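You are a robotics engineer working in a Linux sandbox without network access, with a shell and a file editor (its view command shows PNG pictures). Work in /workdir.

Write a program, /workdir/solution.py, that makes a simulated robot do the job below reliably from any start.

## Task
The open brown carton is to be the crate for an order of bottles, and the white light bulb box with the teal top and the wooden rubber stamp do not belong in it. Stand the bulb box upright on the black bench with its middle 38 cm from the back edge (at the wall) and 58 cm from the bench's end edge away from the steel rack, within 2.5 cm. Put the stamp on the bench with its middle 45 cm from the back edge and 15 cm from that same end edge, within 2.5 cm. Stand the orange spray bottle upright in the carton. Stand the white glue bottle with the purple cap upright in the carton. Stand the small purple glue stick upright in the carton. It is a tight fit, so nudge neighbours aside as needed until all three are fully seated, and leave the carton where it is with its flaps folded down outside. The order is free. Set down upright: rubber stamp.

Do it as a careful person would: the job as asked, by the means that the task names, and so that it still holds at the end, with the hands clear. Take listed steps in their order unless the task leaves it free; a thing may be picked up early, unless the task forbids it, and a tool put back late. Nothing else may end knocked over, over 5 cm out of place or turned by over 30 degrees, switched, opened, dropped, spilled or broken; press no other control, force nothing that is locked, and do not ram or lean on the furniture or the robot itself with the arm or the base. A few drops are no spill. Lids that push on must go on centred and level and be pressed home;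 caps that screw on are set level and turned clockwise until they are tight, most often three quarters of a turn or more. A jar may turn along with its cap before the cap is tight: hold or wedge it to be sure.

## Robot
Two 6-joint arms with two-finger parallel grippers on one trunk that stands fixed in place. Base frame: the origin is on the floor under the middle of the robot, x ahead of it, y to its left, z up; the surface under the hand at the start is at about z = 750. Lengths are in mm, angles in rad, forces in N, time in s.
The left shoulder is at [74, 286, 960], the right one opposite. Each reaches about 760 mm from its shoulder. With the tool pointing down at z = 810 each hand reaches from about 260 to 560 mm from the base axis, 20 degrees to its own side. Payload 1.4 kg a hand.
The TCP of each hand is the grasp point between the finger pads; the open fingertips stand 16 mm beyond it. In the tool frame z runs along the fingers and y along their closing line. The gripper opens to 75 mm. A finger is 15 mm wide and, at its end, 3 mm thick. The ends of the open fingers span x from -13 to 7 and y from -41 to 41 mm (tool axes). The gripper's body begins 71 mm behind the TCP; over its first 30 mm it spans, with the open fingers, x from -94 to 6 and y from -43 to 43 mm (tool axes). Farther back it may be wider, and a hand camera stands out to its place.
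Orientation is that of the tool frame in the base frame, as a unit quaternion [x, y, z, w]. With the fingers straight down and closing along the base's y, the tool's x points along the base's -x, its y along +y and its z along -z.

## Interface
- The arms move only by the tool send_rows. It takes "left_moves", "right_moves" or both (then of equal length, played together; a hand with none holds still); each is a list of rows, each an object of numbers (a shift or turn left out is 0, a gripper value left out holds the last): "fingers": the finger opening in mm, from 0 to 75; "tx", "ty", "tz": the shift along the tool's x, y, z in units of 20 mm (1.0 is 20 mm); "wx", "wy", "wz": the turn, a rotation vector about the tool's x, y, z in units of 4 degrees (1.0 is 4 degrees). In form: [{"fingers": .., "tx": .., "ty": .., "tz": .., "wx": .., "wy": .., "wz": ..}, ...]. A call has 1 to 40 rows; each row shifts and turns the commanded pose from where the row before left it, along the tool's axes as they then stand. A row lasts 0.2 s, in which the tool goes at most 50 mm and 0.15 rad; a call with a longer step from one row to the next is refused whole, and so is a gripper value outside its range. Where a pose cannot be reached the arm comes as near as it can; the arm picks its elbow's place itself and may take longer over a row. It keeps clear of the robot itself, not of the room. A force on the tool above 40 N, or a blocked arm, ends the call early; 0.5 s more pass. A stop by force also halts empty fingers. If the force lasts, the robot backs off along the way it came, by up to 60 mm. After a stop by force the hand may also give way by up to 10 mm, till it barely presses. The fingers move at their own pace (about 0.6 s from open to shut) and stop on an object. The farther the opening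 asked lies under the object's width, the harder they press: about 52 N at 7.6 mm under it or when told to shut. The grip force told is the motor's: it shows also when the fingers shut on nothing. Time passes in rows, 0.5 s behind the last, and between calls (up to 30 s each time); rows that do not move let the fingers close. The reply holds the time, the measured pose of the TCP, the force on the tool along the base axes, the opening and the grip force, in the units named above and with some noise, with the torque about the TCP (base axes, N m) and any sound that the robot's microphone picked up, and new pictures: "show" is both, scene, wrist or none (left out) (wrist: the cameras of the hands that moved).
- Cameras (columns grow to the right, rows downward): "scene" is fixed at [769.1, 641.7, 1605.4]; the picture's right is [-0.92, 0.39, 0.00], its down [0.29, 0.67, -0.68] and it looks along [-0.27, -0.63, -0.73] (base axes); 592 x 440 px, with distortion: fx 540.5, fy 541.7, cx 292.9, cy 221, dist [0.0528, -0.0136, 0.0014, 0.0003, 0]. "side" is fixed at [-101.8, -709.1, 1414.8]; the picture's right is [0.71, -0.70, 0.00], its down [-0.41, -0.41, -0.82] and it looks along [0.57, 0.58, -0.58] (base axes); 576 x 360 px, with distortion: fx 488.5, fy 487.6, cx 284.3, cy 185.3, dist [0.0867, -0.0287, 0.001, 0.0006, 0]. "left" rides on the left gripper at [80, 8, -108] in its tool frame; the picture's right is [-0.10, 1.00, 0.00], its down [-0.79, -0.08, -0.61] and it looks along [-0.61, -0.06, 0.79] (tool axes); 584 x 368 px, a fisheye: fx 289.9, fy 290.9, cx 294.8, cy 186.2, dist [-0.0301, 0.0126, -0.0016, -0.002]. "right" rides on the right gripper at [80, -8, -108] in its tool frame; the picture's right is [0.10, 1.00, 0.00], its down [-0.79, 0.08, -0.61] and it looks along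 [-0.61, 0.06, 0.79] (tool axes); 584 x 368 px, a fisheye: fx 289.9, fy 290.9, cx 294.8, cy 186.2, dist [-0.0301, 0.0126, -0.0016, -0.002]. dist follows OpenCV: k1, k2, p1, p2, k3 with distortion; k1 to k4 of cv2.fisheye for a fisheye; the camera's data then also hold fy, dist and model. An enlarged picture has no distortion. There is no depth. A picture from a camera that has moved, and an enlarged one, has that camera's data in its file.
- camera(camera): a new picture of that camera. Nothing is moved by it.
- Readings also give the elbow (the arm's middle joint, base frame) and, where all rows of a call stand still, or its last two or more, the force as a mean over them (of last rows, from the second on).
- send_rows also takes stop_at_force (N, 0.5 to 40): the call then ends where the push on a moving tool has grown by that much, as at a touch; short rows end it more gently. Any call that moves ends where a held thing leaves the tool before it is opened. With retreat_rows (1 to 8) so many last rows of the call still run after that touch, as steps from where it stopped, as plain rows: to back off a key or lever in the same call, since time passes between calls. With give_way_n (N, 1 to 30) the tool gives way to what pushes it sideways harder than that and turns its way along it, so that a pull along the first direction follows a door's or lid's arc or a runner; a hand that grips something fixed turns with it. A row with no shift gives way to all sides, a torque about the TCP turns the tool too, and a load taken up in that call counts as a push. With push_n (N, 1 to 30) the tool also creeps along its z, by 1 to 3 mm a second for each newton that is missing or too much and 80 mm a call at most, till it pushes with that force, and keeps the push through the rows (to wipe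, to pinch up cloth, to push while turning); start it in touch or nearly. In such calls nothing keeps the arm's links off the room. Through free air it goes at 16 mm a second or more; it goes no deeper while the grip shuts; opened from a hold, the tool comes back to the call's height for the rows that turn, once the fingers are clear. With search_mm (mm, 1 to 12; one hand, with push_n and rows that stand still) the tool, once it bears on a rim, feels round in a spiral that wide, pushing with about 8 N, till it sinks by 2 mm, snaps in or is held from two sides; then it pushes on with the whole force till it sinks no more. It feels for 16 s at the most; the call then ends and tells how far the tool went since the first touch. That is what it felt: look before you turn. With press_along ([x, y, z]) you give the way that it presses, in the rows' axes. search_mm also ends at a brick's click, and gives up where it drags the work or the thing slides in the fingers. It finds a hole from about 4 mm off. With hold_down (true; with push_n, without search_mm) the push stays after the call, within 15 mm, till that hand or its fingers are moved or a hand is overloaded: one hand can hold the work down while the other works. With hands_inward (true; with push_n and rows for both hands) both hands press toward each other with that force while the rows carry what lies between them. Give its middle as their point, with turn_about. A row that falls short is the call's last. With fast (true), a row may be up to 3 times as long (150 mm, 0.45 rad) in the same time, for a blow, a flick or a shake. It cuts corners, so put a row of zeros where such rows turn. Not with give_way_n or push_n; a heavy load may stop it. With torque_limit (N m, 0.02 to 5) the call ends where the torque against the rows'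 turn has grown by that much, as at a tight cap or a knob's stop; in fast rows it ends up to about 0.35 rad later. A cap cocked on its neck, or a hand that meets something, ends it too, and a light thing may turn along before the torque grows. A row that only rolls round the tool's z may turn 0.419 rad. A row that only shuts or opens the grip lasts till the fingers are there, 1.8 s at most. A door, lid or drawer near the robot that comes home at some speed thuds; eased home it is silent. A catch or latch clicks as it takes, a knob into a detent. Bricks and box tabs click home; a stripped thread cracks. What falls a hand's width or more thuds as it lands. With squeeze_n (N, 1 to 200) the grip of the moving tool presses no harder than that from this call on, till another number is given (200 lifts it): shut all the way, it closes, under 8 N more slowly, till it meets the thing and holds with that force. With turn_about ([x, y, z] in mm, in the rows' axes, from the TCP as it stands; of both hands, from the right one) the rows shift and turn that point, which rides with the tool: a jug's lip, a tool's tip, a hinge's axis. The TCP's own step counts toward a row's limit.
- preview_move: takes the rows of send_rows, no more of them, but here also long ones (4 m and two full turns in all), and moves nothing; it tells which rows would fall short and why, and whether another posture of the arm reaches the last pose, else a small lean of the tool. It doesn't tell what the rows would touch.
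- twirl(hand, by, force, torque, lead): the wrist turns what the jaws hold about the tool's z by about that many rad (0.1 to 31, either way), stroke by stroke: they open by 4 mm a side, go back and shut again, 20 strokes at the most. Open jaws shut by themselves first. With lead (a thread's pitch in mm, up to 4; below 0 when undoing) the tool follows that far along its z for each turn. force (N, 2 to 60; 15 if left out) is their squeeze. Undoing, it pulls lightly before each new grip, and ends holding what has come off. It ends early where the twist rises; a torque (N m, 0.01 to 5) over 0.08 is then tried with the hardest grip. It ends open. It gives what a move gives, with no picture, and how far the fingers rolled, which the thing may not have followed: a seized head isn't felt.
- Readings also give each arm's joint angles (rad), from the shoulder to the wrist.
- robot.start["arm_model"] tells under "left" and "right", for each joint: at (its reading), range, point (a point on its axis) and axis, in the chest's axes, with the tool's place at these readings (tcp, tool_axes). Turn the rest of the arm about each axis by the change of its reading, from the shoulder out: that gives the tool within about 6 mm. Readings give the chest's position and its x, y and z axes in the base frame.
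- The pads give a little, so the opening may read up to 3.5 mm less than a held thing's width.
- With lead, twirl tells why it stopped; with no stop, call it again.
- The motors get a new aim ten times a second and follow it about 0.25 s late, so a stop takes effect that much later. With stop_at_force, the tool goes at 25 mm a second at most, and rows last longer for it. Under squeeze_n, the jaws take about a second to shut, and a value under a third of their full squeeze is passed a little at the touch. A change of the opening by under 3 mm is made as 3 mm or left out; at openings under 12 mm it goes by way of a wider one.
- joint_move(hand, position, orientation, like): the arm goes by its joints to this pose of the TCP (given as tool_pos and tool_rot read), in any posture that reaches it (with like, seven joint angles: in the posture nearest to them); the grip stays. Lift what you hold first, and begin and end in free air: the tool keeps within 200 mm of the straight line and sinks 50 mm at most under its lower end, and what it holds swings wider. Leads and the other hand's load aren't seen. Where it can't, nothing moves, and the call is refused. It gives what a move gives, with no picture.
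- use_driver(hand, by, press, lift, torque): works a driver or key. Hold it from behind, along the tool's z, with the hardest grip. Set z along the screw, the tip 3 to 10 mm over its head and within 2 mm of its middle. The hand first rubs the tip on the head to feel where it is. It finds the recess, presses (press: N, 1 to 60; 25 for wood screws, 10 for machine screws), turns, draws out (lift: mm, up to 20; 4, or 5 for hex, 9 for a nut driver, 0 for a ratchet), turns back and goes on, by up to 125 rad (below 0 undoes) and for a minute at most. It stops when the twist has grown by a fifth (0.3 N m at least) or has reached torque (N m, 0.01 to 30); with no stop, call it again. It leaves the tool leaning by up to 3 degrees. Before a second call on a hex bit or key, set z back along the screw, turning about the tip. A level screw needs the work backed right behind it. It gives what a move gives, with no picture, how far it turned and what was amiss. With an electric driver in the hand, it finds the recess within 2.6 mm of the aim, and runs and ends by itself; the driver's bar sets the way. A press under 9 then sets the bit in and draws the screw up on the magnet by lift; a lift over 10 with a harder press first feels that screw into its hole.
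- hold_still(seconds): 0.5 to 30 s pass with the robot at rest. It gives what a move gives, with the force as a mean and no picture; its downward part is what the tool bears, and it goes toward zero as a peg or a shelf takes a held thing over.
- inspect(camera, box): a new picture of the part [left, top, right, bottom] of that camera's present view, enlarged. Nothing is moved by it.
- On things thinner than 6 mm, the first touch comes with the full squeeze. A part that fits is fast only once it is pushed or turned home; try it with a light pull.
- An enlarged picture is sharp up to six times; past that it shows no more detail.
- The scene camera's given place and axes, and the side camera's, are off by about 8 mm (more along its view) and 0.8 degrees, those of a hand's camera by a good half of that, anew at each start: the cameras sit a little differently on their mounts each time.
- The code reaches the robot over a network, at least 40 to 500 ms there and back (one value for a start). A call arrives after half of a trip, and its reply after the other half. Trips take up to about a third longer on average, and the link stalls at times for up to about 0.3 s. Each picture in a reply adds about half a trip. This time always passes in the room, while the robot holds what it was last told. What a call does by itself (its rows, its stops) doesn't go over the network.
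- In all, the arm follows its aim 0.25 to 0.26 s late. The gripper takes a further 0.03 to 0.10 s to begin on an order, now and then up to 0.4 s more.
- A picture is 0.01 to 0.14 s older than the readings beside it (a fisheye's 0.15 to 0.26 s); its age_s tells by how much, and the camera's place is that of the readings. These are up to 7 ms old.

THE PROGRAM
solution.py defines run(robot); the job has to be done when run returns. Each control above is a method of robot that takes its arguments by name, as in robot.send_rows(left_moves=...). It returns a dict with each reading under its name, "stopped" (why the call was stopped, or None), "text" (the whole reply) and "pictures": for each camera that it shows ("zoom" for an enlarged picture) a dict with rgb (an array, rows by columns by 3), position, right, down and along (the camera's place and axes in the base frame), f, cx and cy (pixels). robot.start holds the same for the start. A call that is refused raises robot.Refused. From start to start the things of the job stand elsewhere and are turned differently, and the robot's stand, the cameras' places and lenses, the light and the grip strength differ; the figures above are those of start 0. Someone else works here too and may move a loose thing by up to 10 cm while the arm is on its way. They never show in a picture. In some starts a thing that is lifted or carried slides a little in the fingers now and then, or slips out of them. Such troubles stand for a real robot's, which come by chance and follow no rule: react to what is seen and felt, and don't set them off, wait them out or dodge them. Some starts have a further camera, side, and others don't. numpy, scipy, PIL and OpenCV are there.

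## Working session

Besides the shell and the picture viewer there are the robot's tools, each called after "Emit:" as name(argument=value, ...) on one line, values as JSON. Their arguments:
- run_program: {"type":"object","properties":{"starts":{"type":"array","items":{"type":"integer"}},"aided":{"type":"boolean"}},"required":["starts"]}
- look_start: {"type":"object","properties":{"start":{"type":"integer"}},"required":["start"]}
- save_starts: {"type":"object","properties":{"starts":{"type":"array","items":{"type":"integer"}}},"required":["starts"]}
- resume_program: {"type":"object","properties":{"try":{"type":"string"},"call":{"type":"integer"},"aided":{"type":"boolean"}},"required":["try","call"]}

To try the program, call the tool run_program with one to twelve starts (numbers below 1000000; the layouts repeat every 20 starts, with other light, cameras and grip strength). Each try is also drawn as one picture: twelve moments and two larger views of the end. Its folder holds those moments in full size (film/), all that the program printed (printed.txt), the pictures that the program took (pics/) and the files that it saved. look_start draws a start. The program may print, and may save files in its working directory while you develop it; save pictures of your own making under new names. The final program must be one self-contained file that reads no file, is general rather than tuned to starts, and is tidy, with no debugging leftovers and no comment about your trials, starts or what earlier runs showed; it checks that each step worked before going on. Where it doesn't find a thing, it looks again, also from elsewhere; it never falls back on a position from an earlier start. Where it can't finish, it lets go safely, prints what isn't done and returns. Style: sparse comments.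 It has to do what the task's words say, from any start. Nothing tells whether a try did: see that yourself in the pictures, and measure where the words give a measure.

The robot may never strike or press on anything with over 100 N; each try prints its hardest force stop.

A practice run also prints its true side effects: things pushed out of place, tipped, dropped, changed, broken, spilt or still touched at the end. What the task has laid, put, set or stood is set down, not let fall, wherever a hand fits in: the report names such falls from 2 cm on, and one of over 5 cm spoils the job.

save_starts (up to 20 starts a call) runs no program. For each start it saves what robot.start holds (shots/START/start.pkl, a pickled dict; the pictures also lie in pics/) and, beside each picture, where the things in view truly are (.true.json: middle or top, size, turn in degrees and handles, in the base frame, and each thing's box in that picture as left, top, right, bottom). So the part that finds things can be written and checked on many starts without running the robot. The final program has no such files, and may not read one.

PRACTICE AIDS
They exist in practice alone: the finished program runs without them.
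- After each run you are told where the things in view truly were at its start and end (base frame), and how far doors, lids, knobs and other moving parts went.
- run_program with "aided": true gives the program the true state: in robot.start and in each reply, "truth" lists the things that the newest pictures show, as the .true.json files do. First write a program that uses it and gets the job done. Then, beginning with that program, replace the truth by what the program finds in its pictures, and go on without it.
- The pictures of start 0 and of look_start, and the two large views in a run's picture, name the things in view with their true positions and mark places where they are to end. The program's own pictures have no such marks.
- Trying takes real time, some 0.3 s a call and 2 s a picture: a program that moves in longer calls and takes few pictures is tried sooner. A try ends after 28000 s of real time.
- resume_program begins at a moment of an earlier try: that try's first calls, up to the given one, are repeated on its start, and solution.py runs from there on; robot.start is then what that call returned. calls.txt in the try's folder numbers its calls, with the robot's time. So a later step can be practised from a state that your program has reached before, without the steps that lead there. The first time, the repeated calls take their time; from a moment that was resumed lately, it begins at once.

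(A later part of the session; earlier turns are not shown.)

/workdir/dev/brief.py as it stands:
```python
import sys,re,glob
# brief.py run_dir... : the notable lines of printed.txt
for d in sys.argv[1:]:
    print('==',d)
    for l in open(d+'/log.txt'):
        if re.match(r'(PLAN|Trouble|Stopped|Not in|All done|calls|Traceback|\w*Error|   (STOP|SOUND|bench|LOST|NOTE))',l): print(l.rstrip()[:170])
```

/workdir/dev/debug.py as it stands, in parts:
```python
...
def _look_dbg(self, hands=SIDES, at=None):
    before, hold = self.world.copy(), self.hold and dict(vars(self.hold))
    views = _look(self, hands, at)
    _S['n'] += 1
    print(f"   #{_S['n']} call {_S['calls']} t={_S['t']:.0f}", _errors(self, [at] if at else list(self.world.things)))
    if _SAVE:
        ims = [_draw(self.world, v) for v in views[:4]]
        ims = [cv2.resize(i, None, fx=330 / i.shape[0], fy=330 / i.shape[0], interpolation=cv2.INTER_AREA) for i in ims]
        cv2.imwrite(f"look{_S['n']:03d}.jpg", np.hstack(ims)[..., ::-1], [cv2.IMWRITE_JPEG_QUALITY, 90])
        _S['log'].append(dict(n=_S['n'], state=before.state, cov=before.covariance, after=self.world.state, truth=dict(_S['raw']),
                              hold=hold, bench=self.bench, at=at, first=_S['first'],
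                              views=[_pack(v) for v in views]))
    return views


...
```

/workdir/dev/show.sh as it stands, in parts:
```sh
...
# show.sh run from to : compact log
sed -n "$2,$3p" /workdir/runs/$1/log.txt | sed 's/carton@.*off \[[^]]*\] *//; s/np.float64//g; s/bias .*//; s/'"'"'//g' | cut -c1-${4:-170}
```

Emit:
run_program(starts=[60,61,62,63,65,67,69,72,76,79], aided=true)

```text
start 60: the program crashed; ended at 791 s after 335 calls; force stops 0; side effects: none; picture: runs/012_start60/film.png
truly, at the start (base frame, mm): light bulb box middle [352.0, -78.0, 808.0], turned -90.0 degrees; black bench top top [660.0, -60.0, 750.0], turned -90.0 degrees; rubber stamp middle [401.0, -29.0, 792.0], turned -90.0 degrees; small spray bottle middle [259.0, 200.0, 862.0], turned 53.0 degrees; glue bottle middle [315.0, -369.0, 837.0], turned 179.0 degrees; glue stick middle [435.0, -395.0, 798.0], turned -2.0 degrees; order carton left flap middle [339.0, -9.0, 846.0], turned to 255.0 degrees (shut 0.0, open 125.0); small spray bottle trigger middle [240.0, 175.0, 930.0], turned to -0.0 degrees (shut 0.0, open 20.0); order carton front flap middle [314.0, -116.0, 843.0], turned to 255.0 degrees (shut 0.0, open 125.0); order carton back flap middle [446.0, 16.0, 843.0], turned to 255.0 degrees (shut 0.0, open 125.0); order carton middle [380.0, -50.0, 810.0], turned -45.0 degrees; order carton right flap middle [421.0, -91.0, 846.0], turned to 255.0 degrees (shut 0.0, open 125.0); sponge middle [490.0, -515.0, 766.0]
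truly, at the end (base frame, mm): light bulb box middle [568.0, -226.0, 805.0], turned -180.0 degrees; black bench top top [660.0, -60.0, 750.0], turned -90.0 degrees; rubber stamp middle [497.0, 203.0, 789.0], turned 45.0 degrees; small spray bottle middle [346.0, -75.0, 866.0], turned -15.0 degrees; glue bottle middle [414.0, -23.0, 841.0], turned -89.0 degrees; glue stick middle [368.0, -28.0, 802.0], turned 78.0 degrees; small spray bottle trigger middle [317.0, -67.0, 934.0], turned to -0.0 degrees (shut 0.0, open 20.0); order carton front flap middle [316.0, -116.0, 843.0], turned to 255.0 degrees (shut 0.0, open 125.0); order carton right flap middle [423.0, -91.0, 846.0], turned to 254.7 degrees (shut 0.0, open 125.0); order carton left flap middle [340.0, -9.0, 846.0], turned to 255.0 degrees (shut 0.0, open 125.0); sponge middle [490.0, -515.0, 766.0]; order carton middle [382.0, -50.0, 810.0], turned -45.0 degrees
truly, parts that move: order carton left flap turns from 0 (shut) to 125 (open) degrees: 255 at the start, 255 to 255 on the way, 255 at the end; small spray bottle trigger turns from 0 (shut) to 20 (open) degrees: -0 at the start, -0 to -0 on the way, -0 at the end; order carton front flap turns from 0 (shut) to 125 (open) degrees: 255 at the start, 255 to 255 on the way, 255 at the end; order carton back flap turns from 0 (shut) to 125 (open) degrees: 255 at the start, 255 to 255 on the way, 255 at the end; order carton right flap turns from 0 (shut) to 125 (open) degrees: 255 at the start, 254.7 to 255 on the way, 254.7 at the end; tape dispenser hub spring slides from 0 (shut) to 3 (open) mm: 1.1 at the start, 1.1 to 1.1 on the way, 1.1 at the end; tape dispenser guard turns from 10 (shut) to 80 (open) degrees: 0 at the start, 0 to 0 on the way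, 0 at the end; tape dispenser roller turns from 0 (shut) to 360 (open) degrees: -0 at the start, -0 to -0 on the way, -0 at the end
Trouble: drill: dropped.
Trouble: drill: dropped.
Trouble: the glue stick has moved.
Trouble: the spray bottle has moved.
All done.
Traceback (most recent call last):
  File "solution.py", line 2034, in run
    pickle.dump(_S['log'], open('log.pkl', 'wb'))
    ~~~~~~~~~~~^^^^^^^^^^^^^^^^^^^^^^^^^^^^^^^^^^
_pickle.PicklingError: Can't pickle <class '<run_path>.Plan'>: import of module '<run_path>' failed

start 61: the program crashed; ended at 696 s after 371 calls; force stops 0; side effects: none; picture: runs/012_start61/film.png
truly, at the start (base frame, mm): light bulb box middle [402.0, 22.0, 808.0], turned -90.0 degrees; black bench top top [710.0, 40.0, 750.0], turned -90.0 degrees; rubber stamp middle [451.0, 71.0, 792.0], turned -90.0 degrees; small spray bottle middle [320.0, 239.0, 862.0], turned 166.0 degrees; order carton top [430.0, 50.0, 754.0], turned -45.0 degrees; glue bottle middle [376.0, -227.0, 837.0], turned -126.0 degrees; glue stick middle [478.0, -126.0, 798.0], turned -12.0 degrees; small spray bottle trigger middle [350.0, 232.0, 930.0], turned to -0.0 degrees (shut 0.0, open 20.0); order carton left flap middle [389.0, 91.0, 846.0], turned to 255.0 degrees (shut 0.0, open 125.0); order carton front flap middle [364.0, -16.0, 843.0], turned to 255.0 degrees (shut 0.0, open 125.0); order carton back flap middle [496.0, 116.0, 843.0], turned to 255.0 degrees (shut 0.0, open 125.0); order carton middle [430.0, 50.0, 810.0], turned -45.0 degrees; order carton right flap middle [471.0, 9.0, 846.0], turned to 255.0 degrees (shut 0.0, open 125.0); sponge middle [540.0, -415.0, 766.0]
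truly, at the end (base frame, mm): light bulb box middle [620.0, -128.0, 805.0], turned -45.0 degrees; black bench top top [710.0, 40.0, 750.0], turned -90.0 degrees; rubber stamp middle [552.0, 302.0, 789.0], turned 13.0 degrees; small spray bottle middle [466.0, 74.0, 866.0], turned -180.0 degrees; order carton top [430.0, 50.0, 754.0], turned -45.0 degrees; glue bottle middle [397.0, 15.0, 841.0], turned -60.0 degrees; glue stick middle [448.0, 24.0, 802.0], turned -43.0 degrees; order carton left flap middle [389.0, 91.0, 846.0], turned to 255.0 degrees (shut 0.0, open 125.0); small spray bottle trigger middle [497.0, 74.0, 934.0], turned to -0.0 degrees (shut 0.0, open 20.0); order carton back flap middle [496.0, 116.0, 843.0], turned to 255.0 degrees (shut 0.0, open 125.0); order carton front flap middle [364.0, -16.0, 843.0], turned to 255.0 degrees (shut 0.0, open 125.0); sponge middle [540.0, -415.0, 766.0]
truly, parts that move: small spray bottle trigger turns from 0 (shut) to 20 (open) degrees: -0 at the start, -0 to -0 on the way, -0 at the end; order carton left flap turns from 0 (shut) to 125 (open) degrees: 255 at the start, 255 to 255 on the way, 255 at the end; order carton front flap turns from 0 (shut) to 125 (open) degrees: 255 at the start, 255 to 255 on the way, 255 at the end; order carton back flap turns from 0 (shut) to 125 (open) degrees: 255 at the start, 255 to 255 on the way, 255 at the end; order carton right flap turns from 0 (shut) to 125 (open) degrees: 255 at the start, 255 to 255 on the way, 255 at the end; tape dispenser hub spring slides from 0 (shut) to 3 (open) mm: 1.1 at the start, 1.1 to 1.1 on the way, 1.1 at the end; tape dispenser guard turns from 10 (shut) to 80 (open) degrees: 0 at the start, 0 to 0 on the way, 0 at the end
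Trouble: drill: dropped.
Trouble: drill: dropped.
Trouble: the rubber stamp has moved.
uble: stopped in row 17 (left hand): the held thing left the tool; the commanded pose is now the measured one.
Trouble: the glue stick has moved.
Trouble: the spray bottle has moved.
All done.
Traceback (most recent call last):
  File "solution.py", line 2034, in run
    pickle.dump(_S['log'], open('log.pkl', 'wb'))
    ~~~~~~~~~~~^^^^^^^^^^^^^^^^^^^^^^^^^^^^^^^^^^
_pickle.PicklingError: Can't pickle <class '<run_path>.Plan'>: import of module '<run_path>' failed

start 62: the program crashed; ended at 1175 s after 718 calls; force stops 0; side effects: none; picture: runs/012_start62/film.png
truly, at the start (base frame, mm): light bulb box middle [452.0, 72.0, 808.0], turned -90.0 degrees; black bench top top [760.0, 90.0, 750.0], turned -90.0 degrees; rubber stamp middle [501.0, 121.0, 792.0], turned -90.0 degrees; small spray bottle middle [468.0, 282.0, 862.0], turned -149.0 degrees; glue bottle middle [382.0, -69.0, 837.0], turned 169.0 degrees; glue stick middle [669.0, -224.0, 798.0], turned 158.0 degrees; order carton left flap middle [439.0, 141.0, 846.0], turned to 255.0 degrees (shut 0.0, open 125.0); small spray bottle trigger middle [494.0, 298.0, 930.0], turned to -0.0 degrees (shut 0.0, open 20.0); order carton front flap middle [414.0, 34.0, 843.0], turned to 255.0 degrees (shut 0.0, open 125.0); order carton back flap middle [546.0, 166.0, 843.0], turned to 255.0 degrees (shut 0.0, open 125.0); order carton middle [480.0, 100.0, 810.0], turned -45.0 degrees; order carton right flap middle [521.0, 59.0, 846.0], turned to 255.0 degrees (shut 0.0, open 125.0); sponge middle [590.0, -365.0, 766.0]
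truly, at the end (base frame, mm): light bulb box middle [669.0, -77.0, 805.0], turned -59.0 degrees; black bench top top [760.0, 90.0, 750.0], turned -90.0 degrees; rubber stamp middle [598.0, 351.0, 789.0], turned -75.0 degrees; small spray bottle middle [442.0, 65.0, 866.0], turned 131.0 degrees; glue bottle middle [509.0, 138.0, 841.0], turned -47.0 degrees; glue stick middle [487.0, 93.0, 802.0], turned 151.0 degrees; order carton left flap middle [434.0, 149.0, 846.0], turned to 255.0 degrees (shut 0.0, open 125.0); small spray bottle trigger middle [463.0, 42.0, 934.0], turned to -0.0 degrees (shut 0.0, open 20.0); order carton back flap middle [542.0, 167.0, 843.0], turned to 255.0 degrees (shut 0.0, open 125.0); order carton front flap middle [403.0, 43.0, 843.0], turned to 255.0 degrees (shut 0.0, open 125.0); order carton middle [472.0, 105.0, 810.0], turned -48.0 degrees
truly, parts that move: order carton left flap turns from 0 (shut) to 125 (open) degrees: 255 at the start, 255 to 255 on the way, 255 at the end; small spray bottle trigger turns from 0 (shut) to 20 (open) degrees: -0 at the start, -0 to -0 on the way, -0 at the end; order carton front flap turns from 0 (shut) to 125 (open) degrees: 255 at the start, 255 to 255 on the way, 255 at the end; order carton back flap turns from 0 (shut) to 125 (open) degrees: 255 at the start, 255 to 255 on the way, 255 at the end; order carton right flap turns from 0 (shut) to 125 (open) degrees: 255 at the start, 255 to 255 on the way, 255 at the end; tape dispenser hub spring slides from 0 (shut) to 3 (open) mm: 1.1 at the start, 1.1 to 1.1 on the way, 1.1 at the end; tape dispenser guard turns from 10 (shut) to 80 (open) degrees: 0 at the start, 0 to 0 on the way, 0 at the end; tape dispenser roller turns from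 0 (shut) to 360 (open) degrees: -0 at the start, -0 to -0 on the way, -0 at the end
Trouble: drill: dropped.
Trouble: a pose was out of reach.
Trouble: there is no clear way for the arm.
Trouble: there is no clear way for the arm.
Trouble: there is no clear way for the arm.
Trouble: the hand was held up.
Trouble: the hand was held up.
Trouble: the hand was held up.
Trouble: the hand was held up.
Trouble: the hand was held up.
Trouble: the spray bottle has moved.
All done.
Traceback (most recent call last):
  File "solution.py", line 2034, in run
    pickle.dump(_S['log'], open('log.pkl', 'wb'))
    ~~~~~~~~~~~^^^^^^^^^^^^^^^^^^^^^^^^^^^^^^^^^^
_pickle.PicklingError: Can't pickle <class '<run_path>.Plan'>: import of module '<run_path>' failed

start 63: the program crashed; ended at 752 s after 360 calls; force stops 0; side effects: none; picture: runs/012_start63/film.png
truly, at the start (base frame, mm): light bulb box middle [402.0, -28.0, 808.0], turned -90.0 degrees; black bench top top [710.0, -10.0, 750.0], turned -90.0 degrees; rubber stamp middle [451.0, 21.0, 792.0], turned -90.0 degrees; small spray bottle middle [313.0, 172.0, 862.0], turned 170.0 degrees; glue bottle middle [311.0, -154.0, 837.0], turned 14.0 degrees; glue stick middle [463.0, -353.0, 798.0], turned -166.0 degrees; small spray bottle trigger middle [344.0, 167.0, 930.0], turned to -0.0 degrees (shut 0.0, open 20.0); order carton left flap middle [389.0, 41.0, 846.0], turned to 255.0 degrees (shut 0.0, open 125.0); order carton front flap middle [364.0, -66.0, 843.0], turned to 255.0 degrees (shut 0.0, open 125.0); order carton back flap middle [496.0, 66.0, 843.0], turned to 255.0 degrees (shut 0.0, open 125.0); order carton middle [430.0, 0.0, 810.0], turned -45.0 degrees; order carton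 right flap middle [471.0, -41.0, 846.0], turned to 255.0 degrees (shut 0.0, open 125.0); sponge middle [540.0, -465.0, 766.0]
truly, at the end (base frame, mm): light bulb box middle [617.0, -178.0, 805.0], turned -164.0 degrees; black bench top top [710.0, -10.0, 750.0], turned -90.0 degrees; rubber stamp middle [549.0, 249.0, 789.0], turned -91.0 degrees; small spray bottle middle [462.0, 21.0, 866.0], turned 105.0 degrees; glue bottle middle [399.0, -33.0, 841.0], turned 151.0 degrees; glue stick middle [407.0, 13.0, 802.0], turned -10.0 degrees; order carton front flap middle [364.0, -66.0, 843.0], turned to 255.0 degrees (shut 0.0, open 125.0); order carton left flap middle [389.0, 41.0, 846.0], turned to 255.0 degrees (shut 0.0, open 125.0); small spray bottle trigger middle [470.0, -8.0, 934.0], turned to -0.0 degrees (shut 0.0, open 20.0)
truly, parts that move: small spray bottle trigger turns from 0 (shut) to 20 (open) degrees: -0 at the start, -0 to -0 on the way, -0 at the end; order carton left flap turns from 0 (shut) to 125 (open) degrees: 255 at the start, 255 to 255 on the way, 255 at the end; order carton front flap turns from 0 (shut) to 125 (open) degrees: 255 at the start, 255 to 255 on the way, 255 at the end; order carton back flap turns from 0 (shut) to 125 (open) degrees: 255 at the start, 255 to 255 on the way, 255 at the end; order carton right flap turns from 0 (shut) to 125 (open) degrees: 255 at the start, 255 to 255 on the way, 255 at the end; tape dispenser hub spring slides from 0 (shut) to 3 (open) mm: 1.1 at the start, 1.1 to 1.1 on the way, 1.1 at the end; tape dispenser guard turns from 10 (shut) to 80 (open) degrees: 0 at the start, 0 to 0 on the way, 0 at the end
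Trouble: drill: dropped.
Trouble: the rubber stamp has moved.
Trouble: the glue stick has moved.
Trouble: a pose was out of reach.
All done.
Traceback (most recent call last):
  File "solution.py", line 2034, in run
    pickle.dump(_S['log'], open('log.pkl', 'wb'))
    ~~~~~~~~~~~^^^^^^^^^^^^^^^^^^^^^^^^^^^^^^^^^^
_pickle.PicklingError: Can't pickle <class '<run_path>.Plan'>: import of module '<run_path>' failed

start 65: the program crashed; ended at 789 s after 373 calls; force stops 0; side effects: none; picture: runs/012_start65/film.png
truly, at the start (base frame, mm): light bulb box middle [352.0, -78.0, 808.0], turned -90.0 degrees; black bench top top [660.0, -60.0, 750.0], turned -90.0 degrees; rubber stamp middle [401.0, -29.0, 792.0], turned -90.0 degrees; small spray bottle middle [391.0, 158.0, 862.0], turned -128.0 degrees; glue bottle middle [335.0, -353.0, 837.0], turned -63.0 degrees; glue stick middle [470.0, -419.0, 798.0], turned 23.0 degrees; order carton left flap middle [339.0, -9.0, 846.0], turned to 255.0 degrees (shut 0.0, open 125.0); order carton front flap middle [314.0, -116.0, 843.0], turned to 255.0 degrees (shut 0.0, open 125.0); small spray bottle trigger middle [410.0, 182.0, 930.0], turned to -0.0 degrees (shut 0.0, open 20.0); order carton back flap middle [446.0, 16.0, 843.0], turned to 255.0 degrees (shut 0.0, open 125.0); order carton middle [380.0, -50.0, 810.0], turned -45.0 degrees; order carton right flap middle [421.0, -91.0, 846.0], turned to 255.0 degrees (shut 0.0, open 125.0); sponge middle [490.0, -515.0, 766.0]
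truly, at the end (base frame, mm): light bulb box middle [563.0, -229.0, 805.0], turned -75.0 degrees; black bench top top [660.0, -60.0, 750.0], turned -90.0 degrees; rubber stamp middle [497.0, 203.0, 789.0], turned -138.0 degrees; small spray bottle middle [359.0, -58.0, 866.0], turned -120.0 degrees; glue bottle middle [412.0, -11.0, 841.0], turned -45.0 degrees; glue stick middle [406.0, -66.0, 802.0], turned 2.0 degrees; order carton front flap middle [314.0, -116.0, 843.0], turned to 255.0 degrees (shut 0.0, open 125.0); small spray bottle trigger middle [374.0, -31.0, 934.0], turned to -0.0 degrees (shut 0.0, open 20.0); order carton right flap middle [421.0, -91.0, 846.0], turned to 255.0 degrees (shut 0.0, open 125.0); sponge middle [490.0, -515.0, 766.0]; order carton left flap middle [339.0, -9.0, 846.0], turned to 255.0 degrees (shut 0.0, open 125.0); order carton middle [380.0, -50.0, 810.0], turned -45.0 degrees
truly, parts that move: order carton left flap turns from 0 (shut) to 125 (open) degrees: 255 at the start, 255 to 255 on the way, 255 at the end; order carton front flap turns from 0 (shut) to 125 (open) degrees: 255 at the start, 255 to 255 on the way, 255 at the end; small spray bottle trigger turns from 0 (shut) to 20 (open) degrees: -0 at the start, -0 to -0 on the way, -0 at the end; order carton back flap turns from 0 (shut) to 125 (open) degrees: 255 at the start, 255 to 255 on the way, 255 at the end; order carton right flap turns from 0 (shut) to 125 (open) degrees: 255 at the start, 255 to 255 on the way, 255 at the end; tape dispenser hub spring slides from 0 (shut) to 3 (open) mm: 1.1 at the start, 1.1 to 1.1 on the way, 1.1 at the end; tape dispenser guard turns from 10 (shut) to 80 (open) degrees: 0 at the start, 0 to 0 on the way,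 0 at the end
Trouble: drill: dropped.
Trouble: drill: dropped.
Trouble: the glue bottle has moved.
Trouble: the spray bottle has moved.
All done.
Traceback (most recent call last):
  File "solution.py", line 2034, in run
    pickle.dump(_S['log'], open('log.pkl', 'wb'))
    ~~~~~~~~~~~^^^^^^^^^^^^^^^^^^^^^^^^^^^^^^^^^^
_pickle.PicklingError: Can't pickle <class '<run_path>.Plan'>: import of module '<run_path>' failed

start 67: the program crashed; ended at 2020 s after 878 calls; force stops 0; side effects: bulb box tipped; bulb box on the floor; bulb box was dropped, not set down; light bulb box was let fall 78 cm into its place; picture: runs/012_start67/film.png
truly, at the start (base frame, mm): light bulb box middle [452.0, 72.0, 808.0], turned -90.0 degrees; black bench top top [760.0, 90.0, 750.0], turned -90.0 degrees; rubber stamp middle [501.0, 121.0, 792.0], turned -90.0 degrees; small spray bottle middle [362.0, 348.0, 862.0], turned -9.0 degrees; glue bottle middle [381.0, -179.0, 837.0], turned -104.0 degrees; glue stick middle [663.0, -271.0, 798.0], turned -69.0 degrees; small spray bottle trigger middle [331.0, 353.0, 930.0], turned to -0.0 degrees (shut 0.0, open 20.0); order carton left flap middle [439.0, 141.0, 846.0], turned to 255.0 degrees (shut 0.0, open 125.0); order carton front flap middle [414.0, 34.0, 843.0], turned to 255.0 degrees (shut 0.0, open 125.0); order carton back flap middle [546.0, 166.0, 843.0], turned to 255.0 degrees (shut 0.0, open 125.0); order carton middle [480.0, 100.0, 810.0], turned -45.0 degrees; order carton right flap middle [521.0, 59.0, 846.0], turned to 255.0 degrees (shut 0.0, open 125.0); sponge middle [590.0, -365.0, 766.0]
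truly, at the end (base frame, mm): light bulb box middle [149.0, 375.0, 30.0], turned -126.0 degrees; black bench top top [760.0, 90.0, 750.0], turned -90.0 degrees; rubber stamp middle [600.0, 349.0, 789.0], turned -29.0 degrees; small spray bottle middle [501.0, 126.0, 866.0], turned -14.0 degrees; glue bottle middle [446.0, 73.0, 841.0], turned -88.0 degrees; glue stick middle [493.0, 72.0, 802.0], turned -83.0 degrees; small spray bottle trigger middle [472.0, 133.0, 934.0], turned to -0.0 degrees (shut 0.0, open 20.0); order carton left flap middle [439.0, 139.0, 846.0], turned to 255.0 degrees (shut 0.0, open 125.0); order carton back flap middle [546.0, 165.0, 843.0], turned to 255.0 degrees (shut 0.0, open 125.0)
truly, parts that move: small spray bottle trigger turns from 0 (shut) to 20 (open) degrees: -0 at the start, -0 to -0 on the way, -0 at the end; order carton left flap turns from 0 (shut) to 125 (open) degrees: 255 at the start, 255 to 255 on the way, 255 at the end; order carton front flap turns from 0 (shut) to 125 (open) degrees: 255 at the start, 255 to 255 on the way, 255 at the end; order carton back flap turns from 0 (shut) to 125 (open) degrees: 255 at the start, 255 to 255 on the way, 255 at the end; order carton right flap turns from 0 (shut) to 125 (open) degrees: 255 at the start, 255 to 255 on the way, 255 at the end; tape dispenser hub spring slides from 0 (shut) to 3 (open) mm: 1.1 at the start, 1.1 to 1.1 on the way, 1.1 at the end; tape dispenser guard turns from 10 (shut) to 80 (open) degrees: 0 at the start, 0 to 0 on the way, 0 at the end
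Trouble: drill: dropped.
Trouble: drill: dropped.
Trouble: the glue stick has moved.
Trouble: the glue bottle has moved.
Trouble: the bulb box has moved.
Trouble: the bulb box has moved.
Trouble: the bulb box has moved.
Trouble: the bulb box has moved.
Trouble: the bulb box has moved.
Trouble: the bulb box has moved.
Trouble: the bulb box has moved.
Trouble: the bulb box has moved.
Trouble: the bulb box has moved.
Trouble: the bulb box has moved.
Not in place: bulb box.
Traceback (most recent call last):
  File "solution.py", line 2034, in run
    pickle.dump(_S['log'], open('log.pkl', 'wb'))
    ~~~~~~~~~~~^^^^^^^^^^^^^^^^^^^^^^^^^^^^^^^^^^
_pickle.PicklingError: Can't pickle <class '<run_path>.Plan'>: import of module '<run_path>' failed

start 69: the program crashed; ended at 849 s after 441 calls; force stops 0; side effects: none; picture: runs/012_start69/film.png
truly, at the start (base frame, mm): light bulb box middle [502.0, -78.0, 808.0], turned -90.0 degrees; black bench top top [810.0, -60.0, 750.0], turned -90.0 degrees; rubber stamp middle [551.0, -29.0, 792.0], turned -90.0 degrees; small spray bottle middle [457.0, 148.0, 862.0], turned -66.0 degrees; glue bottle middle [426.0, -308.0, 837.0], turned 144.0 degrees; glue stick middle [743.0, -291.0, 798.0], turned -148.0 degrees; small spray bottle trigger middle [444.0, 176.0, 930.0], turned to -0.0 degrees (shut 0.0, open 20.0); order carton front flap middle [464.0, -116.0, 843.0], turned to 255.0 degrees (shut 0.0, open 125.0); order carton left flap middle [489.0, -9.0, 846.0], turned to 255.0 degrees (shut 0.0, open 125.0); order carton right flap middle [571.0, -91.0, 846.0], turned to 255.0 degrees (shut 0.0, open 125.0); order carton middle [530.0, -50.0, 810.0], turned -45.0 degrees; order carton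 back flap middle [596.0, 16.0, 843.0], turned to 255.0 degrees (shut 0.0, open 125.0)
truly, at the end (base frame, mm): light bulb box middle [716.0, -228.0, 805.0], turned -165.0 degrees; black bench top top [810.0, -60.0, 750.0], turned -90.0 degrees; rubber stamp middle [649.0, 200.0, 789.0], turned -61.0 degrees; small spray bottle middle [564.0, -10.0, 866.0], turned -45.0 degrees; glue bottle middle [503.0, -82.0, 841.0], turned 120.0 degrees; glue stick middle [538.0, -51.0, 802.0], turned -97.0 degrees; order carton front flap middle [464.0, -116.0, 843.0], turned to 255.0 degrees (shut 0.0, open 125.0)
truly, parts that move: small spray bottle trigger turns from 0 (shut) to 20 (open) degrees: -0 at the start, -0 to -0 on the way, -0 at the end; order carton front flap turns from 0 (shut) to 125 (open) degrees: 255 at the start, 255 to 255 on the way, 255 at the end; order carton left flap turns from 0 (shut) to 125 (open) degrees: 255 at the start, 255 to 255 on the way, 255 at the end; order carton right flap turns from 0 (shut) to 125 (open) degrees: 255 at the start, 255 to 255 on the way, 255 at the end; order carton back flap turns from 0 (shut) to 125 (open) degrees: 255 at the start, 255 to 255 on the way, 255 at the end; tape dispenser hub spring slides from 0 (shut) to 3 (open) mm: 1.1 at the start, 1.1 to 1.1 on the way, 1.1 at the end; tape dispenser guard turns from 10 (shut) to 80 (open) degrees: 0 at the start, 0 to 0 on the way, 0 at the end; tape dispenser roller turns from 0 (shut) to 360 (open) degrees: -0 at the start, -0 to -0 on the way, -0 at the end
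Trouble: drill: dropped.
Trouble: drill: dropped.
Trouble: the spray bottle has moved.
All done.
Traceback (most recent call last):
  File "solution.py", line 2034, in run
    pickle.dump(_S['log'], open('log.pkl', 'wb'))
    ~~~~~~~~~~~^^^^^^^^^^^^^^^^^^^^^^^^^^^^^^^^^^
_pickle.PicklingError: Can't pickle <class '<run_path>.Plan'>: import of module '<run_path>' failed

start 72: the program crashed; ended at 849 s after 418 calls; force stops 0; side effects: order carton was pushed out of place; picture: runs/012_start72/film.png
truly, at the start (base frame, mm): light bulb box middle [402.0, -78.0, 808.0], turned -90.0 degrees; black bench top top [710.0, -60.0, 750.0], turned -90.0 degrees; rubber stamp middle [451.0, -29.0, 792.0], turned -90.0 degrees; small spray bottle middle [323.0, 241.0, 862.0], turned -103.0 degrees; order carton top [430.0, -50.0, 754.0], turned -45.0 degrees; glue bottle middle [434.0, -415.0, 837.0], turned -42.0 degrees; glue stick middle [510.0, -432.0, 798.0], turned -125.0 degrees; order carton left flap middle [389.0, -9.0, 846.0], turned to 255.0 degrees (shut 0.0, open 125.0); order carton front flap middle [364.0, -116.0, 843.0], turned to 255.0 degrees (shut 0.0, open 125.0); order carton middle [430.0, -50.0, 810.0], turned -45.0 degrees; order carton right flap middle [471.0, -91.0, 846.0], turned to 255.0 degrees (shut 0.0, open 125.0); order carton back flap middle [496.0, 16.0, 843.0], turned to 255.0 degrees (shut 0.0, open 125.0); small spray bottle trigger middle [330.0, 271.0, 930.0], turned to -0.0 degrees (shut 0.0, open 20.0); sponge middle [540.0, -515.0, 766.0]
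truly, at the end (base frame, mm): light bulb box middle [610.0, -232.0, 805.0], turned -75.0 degrees; black bench top top [710.0, -60.0, 750.0], turned -90.0 degrees; rubber stamp middle [543.0, 198.0, 789.0], turned -76.0 degrees; small spray bottle middle [427.0, 9.0, 866.0], turned -110.0 degrees; order carton top [384.0, -7.0, 754.0], turned -79.0 degrees; glue bottle middle [334.0, -21.0, 841.0], turned 101.0 degrees; glue stick middle [371.0, 8.0, 802.0], turned 104.0 degrees; small spray bottle trigger middle [438.0, 38.0, 934.0], turned to -0.0 degrees (shut 0.0, open 20.0); order carton right flap middle [394.0, -62.0, 846.0], turned to 259.5 degrees (shut 0.0, open 125.0); order carton left flap middle [373.0, 50.0, 846.0], turned to 255.0 degrees (shut 0.0, open 125.0); order carton front flap middle [292.0, -25.0, 843.0], turned to 255.0 degrees (shut 0.0, open 125.0)
truly, parts that move: order carton left flap turns from 0 (shut) to 125 (open) degrees: 255 at the start, 255 to 255 on the way, 255 at the end; order carton front flap turns from 0 (shut) to 125 (open) degrees: 255 at the start, 255 to 255 on the way, 255 at the end; order carton right flap turns from 0 (shut) to 125 (open) degrees: 255 at the start, 255 to 259.5 on the way, 259.5 at the end; order carton back flap turns from 0 (shut) to 125 (open) degrees: 255 at the start, 255 to 255 on the way, 255 at the end; small spray bottle trigger turns from 0 (shut) to 20 (open) degrees: -0 at the start, -0 to -0 on the way, -0 at the end; tape dispenser hub spring slides from 0 (shut) to 3 (open) mm: 1.1 at the start, 1.1 to 1.1 on the way, 1.1 at the end; tape dispenser guard turns from 10 (shut) to 80 (open) degrees: 0 at the start, 0 to 0 on the way, 0 at the end; top bench pedestal drawer slides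 from 0 (shut) to 335 (open) mm: 0 at the start, 0 to 0 on the way, 0 at the end
Trouble: drill: dropped.
Trouble: drill: dropped.
ble: stopped in row 39 (right hand): the held thing left the tool; the commanded pose is now the measured one.
Trouble: the spray bottle has moved.
All done.
Traceback (most recent call last):
  File "solution.py", line 2034, in run
    pickle.dump(_S['log'], open('log.pkl', 'wb'))
    ~~~~~~~~~~~^^^^^^^^^^^^^^^^^^^^^^^^^^^^^^^^^^
_pickle.PicklingError: Can't pickle <class '<run_path>.Plan'>: import of module '<run_path>' failed

start 76: the program crashed; ended at 532 s after 268 calls; force stops 0; side effects: none; picture: runs/012_start76/film.png
truly, at the start (base frame, mm): light bulb box middle [402.0, -128.0, 808.0], turned -90.0 degrees; black bench top top [710.0, -110.0, 750.0], turned -90.0 degrees; rubber stamp middle [451.0, -79.0, 792.0], turned -90.0 degrees; small spray bottle middle [282.0, 157.0, 862.0], turned 166.0 degrees; glue bottle middle [372.0, -270.0, 837.0], turned 30.0 degrees; glue stick middle [482.0, -249.0, 798.0], turned -28.0 degrees; small spray bottle trigger middle [312.0, 149.0, 930.0], turned to -0.0 degrees (shut 0.0, open 20.0); order carton front flap middle [364.0, -166.0, 843.0], turned to 255.0 degrees (shut 0.0, open 125.0); order carton left flap middle [389.0, -59.0, 846.0], turned to 255.0 degrees (shut 0.0, open 125.0); order carton right flap middle [471.0, -141.0, 846.0], turned to 255.0 degrees (shut 0.0, open 125.0); order carton middle [430.0, -100.0, 810.0], turned -45.0 degrees; order carton back flap middle [496.0, -34.0, 843.0], turned to 255.0 degrees (shut 0.0, open 125.0); sponge middle [540.0, -565.0, 766.0]
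truly, at the end (base frame, mm): light bulb box middle [618.0, -279.0, 805.0], turned -91.0 degrees; black bench top top [710.0, -110.0, 750.0], turned -90.0 degrees; rubber stamp middle [555.0, 139.0, 789.0], turned -19.0 degrees; small spray bottle middle [468.0, -76.0, 866.0], turned 135.0 degrees; glue bottle middle [393.0, -117.0, 841.0], turned 45.0 degrees; glue stick middle [445.0, -125.0, 802.0], turned 139.0 degrees; order carton front flap middle [364.0, -166.0, 843.0], turned to 255.0 degrees (shut 0.0, open 125.0); small spray bottle trigger middle [490.0, -98.0, 934.0], turned to -0.0 degrees (shut 0.0, open 20.0); order carton right flap middle [471.0, -141.0, 846.0], turned to 255.0 degrees (shut 0.0, open 125.0); order carton left flap middle [389.0, -59.0, 846.0], turned to 255.0 degrees (shut 0.0, open 125.0); order carton middle [430.0, -100.0, 810.0], turned -45.0 degrees
truly, parts that move: small spray bottle trigger turns from 0 (shut) to 20 (open) degrees: -0 at the start, -0 to -0 on the way, -0 at the end; order carton front flap turns from 0 (shut) to 125 (open) degrees: 255 at the start, 255 to 255 on the way, 255 at the end; order carton left flap turns from 0 (shut) to 125 (open) degrees: 255 at the start, 255 to 255 on the way, 255 at the end; order carton right flap turns from 0 (shut) to 125 (open) degrees: 255 at the start, 255 to 255 on the way, 255 at the end; order carton back flap turns from 0 (shut) to 125 (open) degrees: 255 at the start, 255 to 255 on the way, 255 at the end; tape dispenser hub spring slides from 0 (shut) to 3 (open) mm: 1.1 at the start, 1.1 to 1.1 on the way, 1.1 at the end; tape dispenser guard turns from 10 (shut) to 80 (open) degrees: 0 at the start, 0 to 0 on the way, 0 at the end
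Trouble: drill: dropped.
Trouble: the glue stick has moved.
Trouble: drill: dropped.
All done.
Traceback (most recent call last):
  File "solution.py", line 2034, in run
    pickle.dump(_S['log'], open('log.pkl', 'wb'))
    ~~~~~~~~~~~^^^^^^^^^^^^^^^^^^^^^^^^^^^^^^^^^^
_pickle.PicklingError: Can't pickle <class '<run_path>.Plan'>: import of module '<run_path>' failed

start 79: the program crashed; ended at 683 s after 365 calls; force stops 0; side effects: none; picture: runs/012_start79/film.png
truly, at the start (base frame, mm): light bulb box middle [502.0, 22.0, 808.0], turned -90.0 degrees; black bench top top [810.0, 40.0, 750.0], turned -90.0 degrees; rubber stamp middle [551.0, 71.0, 792.0], turned -90.0 degrees; small spray bottle middle [517.0, 360.0, 862.0], turned -161.0 degrees; glue bottle middle [424.0, -238.0, 837.0], turned -98.0 degrees; glue stick middle [643.0, -154.0, 798.0], turned -168.0 degrees; order carton front flap middle [464.0, -16.0, 843.0], turned to 255.0 degrees (shut 0.0, open 125.0); order carton left flap middle [489.0, 91.0, 846.0], turned to 255.0 degrees (shut 0.0, open 125.0); order carton right flap middle [571.0, 9.0, 846.0], turned to 255.0 degrees (shut 0.0, open 125.0); order carton middle [530.0, 50.0, 810.0], turned -45.0 degrees; order carton back flap middle [596.0, 116.0, 843.0], turned to 255.0 degrees (shut 0.0, open 125.0); small spray bottle trigger middle [546.0, 370.0, 930.0], turned to -0.0 degrees (shut 0.0, open 20.0)
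truly, at the end (base frame, mm): light bulb box middle [710.0, -126.0, 805.0], turned -166.0 degrees; black bench top top [810.0, 40.0, 750.0], turned -90.0 degrees; rubber stamp middle [642.0, 302.0, 789.0], turned -29.0 degrees; small spray bottle middle [505.0, 13.0, 866.0], turned 136.0 degrees; glue bottle middle [556.0, 94.0, 841.0], turned 180.0 degrees; glue stick middle [554.0, 37.0, 802.0], turned 75.0 degrees; order carton left flap middle [489.0, 91.0, 846.0], turned to 255.0 degrees (shut 0.0, open 125.0)
truly, parts that move: order carton front flap turns from 0 (shut) to 125 (open) degrees: 255 at the start, 255 to 255 on the way, 255 at the end; order carton left flap turns from 0 (shut) to 125 (open) degrees: 255 at the start, 255 to 255 on the way, 255 at the end; order carton right flap turns from 0 (shut) to 125 (open) degrees: 255 at the start, 255 to 255 on the way, 255 at the end; order carton back flap turns from 0 (shut) to 125 (open) degrees: 255 at the start, 255 to 255 on the way, 255 at the end; small spray bottle trigger turns from 0 (shut) to 20 (open) degrees: -0 at the start, -0 to -0 on the way, -0 at the end; tape dispenser hub spring slides from 0 (shut) to 3 (open) mm: 1.1 at the start, 1.1 to 1.1 on the way, 1.1 at the end; tape dispenser guard turns from 10 (shut) to 80 (open) degrees: 0 at the start, 0 to 0 on the way, 0 at the end; tape dispenser roller turns from 0 (shut) to 360 (open) degrees: -0 at the start, -0 to -0 on the way, -0 at the end
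Trouble: drill: dropped.
Trouble: drill: dropped.
Trouble: a pose was out of reach.
Trouble: the spray bottle has moved.
All done.
Traceback (most recent call last):
  File "solution.py", line 2034, in run
    pickle.dump(_S['log'], open('log.pkl', 'wb'))
    ~~~~~~~~~~~^^^^^^^^^^^^^^^^^^^^^^^^^^^^^^^^^^
_pickle.PicklingError: Can't pickle <class '<run_path>.Plan'>: import of module '<run_path>' failed
```

```bash
cd /workdir && sed -i 's/self.hold and dict(vars(self.hold))/self.hold and dict(vars(self.hold), plan=None)/' dev/debug.py && python3 dev/brief.py runs/012_start{62,63,67,72,79} | grep -v "bench\|cameras\|Traceback" | cut -c1-125
```

```text
== runs/012_start62
   NOTE drills {'tip': [np.str_('glue'), np.str_('stick')], 'move': [np.str_('spray'), np.str_('stamp')]}
PLAN box right parks 5.1 4.3 tilt 25 [-0. -6. 98.] [569. -90. 750.] 0
PLAN stamp left  2.5 0.9 tilt 20 [ 0.  1. 66.] [589. 350. 750.] 0
PLAN box right  0.9 0.8 tilt 55 [ 0.  0. 88.] [659. -80. 750.] 0
PLAN stick right parks 0.6 6.1 tilt 64 [ 0.  0. 76.] [329. 360. 750.] 0
   NOTE tipping stick [ 627. -221.  783.]
Trouble: drill: dropped.
PLAN stick right parks 4.1 9.6 tilt 70 [ 3. 11. 84.] [ 419. -240.  750.] 0
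PLAN stick left  0.9 3.4 tilt 48 [ 0.  0. 86.] [494.  87. 753.] 0
PLAN glue left  0.5 1.9 tilt 32 [ -1.   1. 144.] [494. 132. 753.] 0
   NOTE tipping glue [378. -65. 793.]
   STOP None chest axes: [[1.0, 0.0, 0.0], [0.0, 1.0, 0.0], [0.0, 0.0, 1.0]] 74.8
Trouble: a pose was out of reach.
Trouble: there is no clear way for the arm.
Trouble: there is no clear way for the arm.
Trouble: there is no clear way for the arm.
Trouble: the hand was held up.
PLAN glue left  2.4 4.7 tilt 88 [  0.   3. 141.] [443.  64. 753.] 0
Trouble: the hand was held up.
Trouble: the hand was held up.
Trouble: the hand was held up.
PLAN glue left  0.5 1.8 tilt 48 [  1.   2. 143.] [500. 141. 753.] 0
Trouble: the hand was held up.
   NOTE no leeway 11.0 145.0
   NOTE no leeway 4.7 145.0
PLAN stick left  1.9 1.7 tilt 40 [ 0.  0. 86.] [480.  92. 753.] 0
PLAN glue left  0.5 1.7 tilt 32 [  0.   2. 144.] [497. 139. 753.] 0
   NOTE belief moved spray 47
PLAN spray left  0.3 2.4 tilt 40 [  0.   0. 209.] [431.  75. 753.] 0
Trouble: the spray bottle has moved.
PLAN spray left  0.3 2.6 tilt 35 [  0.   0. 209.] [431.  75. 753.] 0
All done.
== runs/012_start63
   NOTE drills {'tip': [np.str_('stamp'), np.str_('glue')], 'move': [np.str_('stick'), np.str_('box')]}
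PLAN box right  5.4 1.5 tilt 25 [  6.   0. 103.] [ 613. -180.  750.] 0
PLAN stamp left  2.0 0.9 tilt 20 [ 0.  0. 62.] [544. 251. 750.] 0
   NOTE tipping stamp [544. 245. 796.]
Trouble: drill: dropped.
PLAN stamp left  2.8 1.1 tilt 60 [ 2.  7. 66.] [544. 251. 750.] 0
Trouble: the rubber stamp has moved.
PLAN stamp left  2.4 1.1 tilt 60 [ 2.  7. 66.] [544. 251. 750.] 0
   NOTE belief moved stick 94
PLAN stick right  0.4 2.9 tilt 0 [ 0.  0. 76.] [385.  -3. 753.] 0
Trouble: the glue stick has moved.
PLAN stick right  0.4 3.1 tilt 40 [ 0.  0. 76.] [439. -22. 753.] 0
PLAN glue right  0.3 1.8 tilt 24 [  1.   1. 144.] [405. -34. 753.] 0
   NOTE tipping glue [ 297. -149.  792.]
   STOP None chest axes: [[1.0, 0.0, 0.0], [0.0, 1.0, 0.0], [0.0, 0.0, 1.0]] 74.8
Trouble: a pose was out of reach.
PLAN glue right  1.5 1.6 tilt 60 [  0.   4. 144.] [399. -34. 753.] 0
PLAN spray left  0.4 2.3 tilt 40 [  0.   0. 209.] [455.  29. 753.] 0
All done.
== runs/012_start67
   NOTE drills {'tip': [np.str_('stick'), np.str_('box')], 'move': [np.str_('glue'), np.str_('stamp')]}
PLAN box left parks 5.2 4.6 tilt 10 [  0.   0. 103.] [355. 226. 750.] 0
   NOTE tipping box [348. 223. 804.]
   SOUND ['heard: thud']
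Trouble: drill: dropped.
PLAN stamp left  2.2 1.0 tilt 25 [ 0.  0. 62.] [613. 369. 750.] 0
PLAN stick right parks 0.6 6.7 tilt 56 [ 0.  0. 76.] [ 539. -102.  750.] 0
   NOTE tipping stick [ 674. -254.  783.]
Trouble: drill: dropped.
PLAN stick right parks 3.0 13.0 tilt 90 [ 0. 12. 20.] [ 422. -361.  762.] 90
PLAN stick right parks 2.8 15.9 tilt 90 [ 0. 12. 20.] [ 398. -355.  762.] 90
Trouble: the glue stick has moved.
PLAN stick right parks 3.4 12.5 tilt 70 [ 0. 11. 84.] [ 539. -102.  750.] 0
PLAN stick left  0.9 3.7 tilt 40 [ 0.  0. 76.] [506.  91. 753.] 0
   NOTE belief moved glue 45
PLAN glue right  0.4 1.8 tilt 40 [ -0.   2. 143.] [458.  81. 753.] 0
Trouble: the glue bottle has moved.
PLAN glue right  0.4 1.9 tilt 40 [ -2.   1. 143.] [463.  87. 753.] 0
PLAN spray left  0.4 1.8 tilt 45 [  0.   0. 209.] [521. 142. 753.] 0
PLAN box left parks 11.9 28.0 tilt 150 [-1.  4. 13.] [326. 358. 780.] 90
Trouble: the bulb box has moved.
PLAN box left parks 11.9 28.1 tilt 150 [-1.  4. 13.] [326. 328. 780.] 90
Trouble: the bulb box has moved.
PLAN box left parks 12.0 28.0 tilt 150 [-1.  4. 13.] [326. 358. 780.] 90
Trouble: the bulb box has moved.
PLAN box left parks 11.9 28.0 tilt 150 [-1.  4. 13.] [326. 328. 780.] 90
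Trouble: the bulb box has moved.
PLAN box left parks 11.9 28.1 tilt 150 [-1.  4. 13.] [355. 364. 780.] 90
Trouble: the bulb box has moved.
PLAN box left parks 12.1 28.1 tilt 150 [-1.  4. 13.] [326. 298. 780.] 90
Trouble: the bulb box has moved.
PLAN box left parks 12.0 28.0 tilt 150 [-1.  4. 13.] [326. 328. 780.] 90
Trouble: the bulb box has moved.
PLAN box left parks 12.1 28.0 tilt 150 [-1.  4. 13.] [326. 328. 780.] 90
Trouble: the bulb box has moved.
PLAN box left parks 11.9 28.1 tilt 150 [-1.  4. 13.] [326. 328. 780.] 90
Trouble: the bulb box has moved.
PLAN box left parks 12.0 28.0 tilt 150 [-1.  4. 13.] [326. 328. 780.] 90
Trouble: the bulb box has moved.
Not in place: bulb box.
== runs/012_start72
   NOTE drills {'tip': [np.str_('stick'), np.str_('glue')], 'move': [np.str_('spray'), np.str_('box')]}
PLAN box right  4.6 0.7 tilt 25 [ 6.  0. 98.] [ 597. -237.  750.] 0
PLAN stamp left  2.7 0.9 tilt 20 [ 0.  0. 62.] [529. 193. 750.] 0
PLAN stick right  1.1 2.7 tilt 0 [ 0.  0. 86.] [430. -85. 753.] 0
   NOTE tipping stick [ 528. -437.  783.]
Trouble: drill: dropped.
PLAN stick right parks 2.9 8.6 tilt 60 [ 3. 10. 86.] [ 296. -486.  750.] 0
PLAN stick right  0.5 2.8 tilt 0 [ 0.  0. 76.] [401. -34. 753.] 0
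PLAN glue right  0.3 1.6 tilt 32 [  2.  -0. 144.] [392. -87. 753.] 0
   NOTE tipping glue [ 423. -425.  788.]
Trouble: drill: dropped.
   SOUND ['heard: thud']
   STOP stopped in row 39 (right hand): the held thing left the tool; the commanded pose is now the measured one stopped in r
Trouble: stopped in row 39 (right hand): the held thing left the tool; the commanded pose is now the measured one.
PLAN glue right parks 44.5 8.9 tilt 80 [  2.   4. 142.] [ 357. -306.  750.] 0
PLAN glue right  0.4 2.2 tilt 32 [  1.  -1. 144.] [321. -27. 753.] 0
   NOTE belief moved spray 55
PLAN spray left  1.4 2.6 tilt 30 [  0.   0. 209.] [415.  -5. 753.] 0
Trouble: the spray bottle has moved.
PLAN spray right  1.1 2.1 tilt 45 [  0.   0. 209.] [410.  -6. 753.] 0
All done.
== runs/012_start79
   NOTE drills {'tip': [np.str_('glue'), np.str_('stick')], 'move': [np.str_('spray'), np.str_('stamp')]}
PLAN box right  17.0 1.9 tilt 50 [  0.  12. 103.] [ 704. -111.  750.] 0
PLAN stamp left  2.4 1.7 tilt 25 [ 0.  0. 62.] [634. 319. 750.] 0
PLAN stick right parks 0.4 5.9 tilt 40 [ 0.  0. 76.] [374. 179. 750.] 0
   NOTE tipping stick [ 647. -147.  783.]
Trouble: drill: dropped.
PLAN stick right parks 3.1 9.5 tilt 40 [ 0.  5. 86.] [374. -91. 750.] 0
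PLAN stick left  0.5 2.6 tilt 40 [ 0.  0. 76.] [535.  43. 753.] 0
PLAN glue right  0.4 1.8 tilt 48 [ -1.   2. 143.] [557. 105. 753.] 0
   NOTE tipping glue [ 415. -220.  796.]
Trouble: drill: dropped.
PLAN glue right  1.5 2.1 tilt 60 [  0.   4. 144.] [546. 100. 753.] 0
   STOP None chest axes: [[1.0, 0.0, 0.0], [0.0, 1.0, 0.0], [0.0, 0.0, 1.0]] 32.9
Trouble: a pose was out of reach.
   NOTE belief moved spray 41
PLAN spray left  0.4 2.3 tilt 45 [  0.   0. 209.] [495.  37. 753.] 0
Trouble: the spray bottle has moved.
PLAN spray left  0.4 2.3 tilt 45 [  0.   0. 209.] [497.  39. 753.] 0
All done.
```

```bash
cd /workdir && awk '/tipping glue/{f=1} f' runs/012_start72/log.txt | grep -v "guess\|held or" | head -34 | sed "s/'//g; s/np.float64//g; s/ bias.*//" | cut -c1-210; echo; awk '/tipping glue/{f=1} f' runs/012_start62/log.txt | grep -v "guess\|held or" | head -24 | sed "s/'//g; s/np.float64//g; s/ bias.*//" | cut -c1-170
```

```text
   NOTE tipping glue [ 423. -425.  788.]
Trouble: drill: dropped.
   look [scene, right] {box: 0.44}
   held 0.23
   #51 call 252 t=530 carton@[430. -50.] 45.0 off [-12.2  -6.2] | glue [-0.  -1.2 -0.7] y0 l38.3/39
   look [scene, right] {}
   held 0.95
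   #52 call 255 t=536 carton@[430. -50.] 45.0 off [-12.2  -6.2] | glue [ 0.4 -0.3 -0.7] y0 l38.1/39
   SOUND [heard: thud]
   STOP stopped in row 39 (right hand): the held thing left the tool; the commanded pose is now the measured one stopped in row 39 (right hand): the held thing left the tool; the commanded pose is now the measu
Trouble: stopped in row 39 (right hand): the held thing left the tool; the commanded pose is now the measured one.
   look [scene, right] {box: 0.88, glue: 0.13}
   #53 call 259 t=546 carton@[384.  -8.] 11.0 off [ 33.8 -48.2] | glue [ -32.6 -291.3   97.3] y63 l38.1/90
   look [scene, left, right] {carton: 0.08, box: 0.91, stamp: 0.88, stick: 0.06, glue: 0.12, spray: 0.85}
   #54 call 263 t=556 carton@[384.  -8.] 11.0 off [-12.2  -6.2] | box [-0.  -0.3 -0.3] y-0 l0.4/0 | stamp [-0.4  0.6 -0.9] y-1 l0.1/0 | stick [-1.  -0.6 -0.5] y0 l0.0/0 | glue [  13.4 -333.3   97.3] y63 l38.1/9
PLAN glue right parks 44.5 8.9 tilt 80 [  2.   4. 142.] [ 357. -306.  750.] 0
   look [scene, left, right] {carton: 0.85, box: 0.87, stamp: 0.92, stick: 0.88, glue: 0.95, spray: 0.7}
   #55 call 268 t=574 carton@[384.  -8.] 11.0 off [-12.2  -5.8] | glue [-0.4  0.3 -0.4] y0 l89.9/90
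   glide miss [-2.3  0.7 -1.3]
   look [scene, left, right] {carton: 0.84, box: 0.85, stamp: 0.91, stick: 0.91, glue: 0.94, spray: 0.72}
   #56 call 273 t=582 carton@[384.  -8.] 11.0 off [-12.3  -5.6] | glue [-0.5  0.2 -0.6] y0 l90.0/90
   glide miss [ 0.9  1.4 -0.1]
   look [scene, left, right] {carton: 0.83, box: 0.83, stamp: 0.89, stick: 0.91, glue: 0.88, spray: 0.84}
   #57 call 277 t=587 carton@[384.  -8.] 11.0 off [-12.4  -5.6] | glue [-0.4  0.2 -0.7] y0 l90.0/90
   shut 29.0
   look [scene, left, right] {carton: 0.8, box: 0.9, stamp: 0.9, stick: 0.92, spray: 0.81}
   held 0.92
   #58 call 283 t=600 carton@[384.  -7.] 11.0 off [-12.5  -6.2] | glue [ 0.4  0.6 -0.6] y0 l90.4/91
   look [scene, right] {carton: 0.85, box: 0.86, stamp: 0.8, stick: 0.71, spray: 0.48}
   held 0.8
   #59 call 288 t=612 carton@[384.  -7.] 11.0 off [-12.5  -5.9] | glue [-2.4 -4.8 -2.8] y0 l3.5/4
   glide miss [ 2.5  0.3 -1.6]
   look [scene, right] {carton: 0.86, box: 0.86, stamp: 0.83, spray: 0.23}
   held 0.87

   NOTE tipping glue [378. -65. 793.]
   STOP None chest axes: [[1.0, 0.0, 0.0], [0.0, 1.0, 0.0], [0.0, 0.0, 1.0]] 74.8
Trouble: a pose was out of reach.
   look [scene, left] {carton: 0.93, box: 0.78}
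   held 0.19
   #60 call 294 t=544 carton@[480. 100.] 45.0 off [-8.6 -1.6] | glue [-1.   0.6 -1.2] y0 l48.0/48
   look [scene, left] {carton: 0.87, box: 0.81}
   held 0.14
   #61 call 297 t=551 carton@[480. 100.] 45.0 off [-8.6 -1.6] | glue [ 12.5  10.5 120.5] y3 l51.0/90
Trouble: there is no clear way for the arm.
   look [scene, left] {carton: 0.87, box: 0.8}
   held 0.13
   #62 call 299 t=551 carton@[480. 100.] 45.0 off [-8.6 -1.6] | glue [ 12.5  10.5 120.5] y3 l51.0/90
Trouble: there is no clear way for the arm.
   look [scene, left] {carton: 0.87, box: 0.8}
   held 0.13
   #63 call 301 t=551 carton@[480. 100.] 45.0 off [-8.6 -1.6] | glue [ 12.5  10.5 120.5] y3 l51.0/90
Trouble: there is no clear way for the arm.
   look [scene, left] {carton: 0.87, box: 0.82}
   held 0.12
   #64 call 303 t=551 carton@[480. 100.] 45.0 off [-8.6 -1.6] | glue [ 12.5  10.5 120.5] y3 l51.0/90
   look [scene, left] {carton: 0.9, box: 0.89}
   held 0.13
   #65 call 307 t=571 carton@[480. 100.] 45.0 off [-8.6 -1.6] | glue [ -7.8  20.3 119.8] y-33 l1.7/90
```

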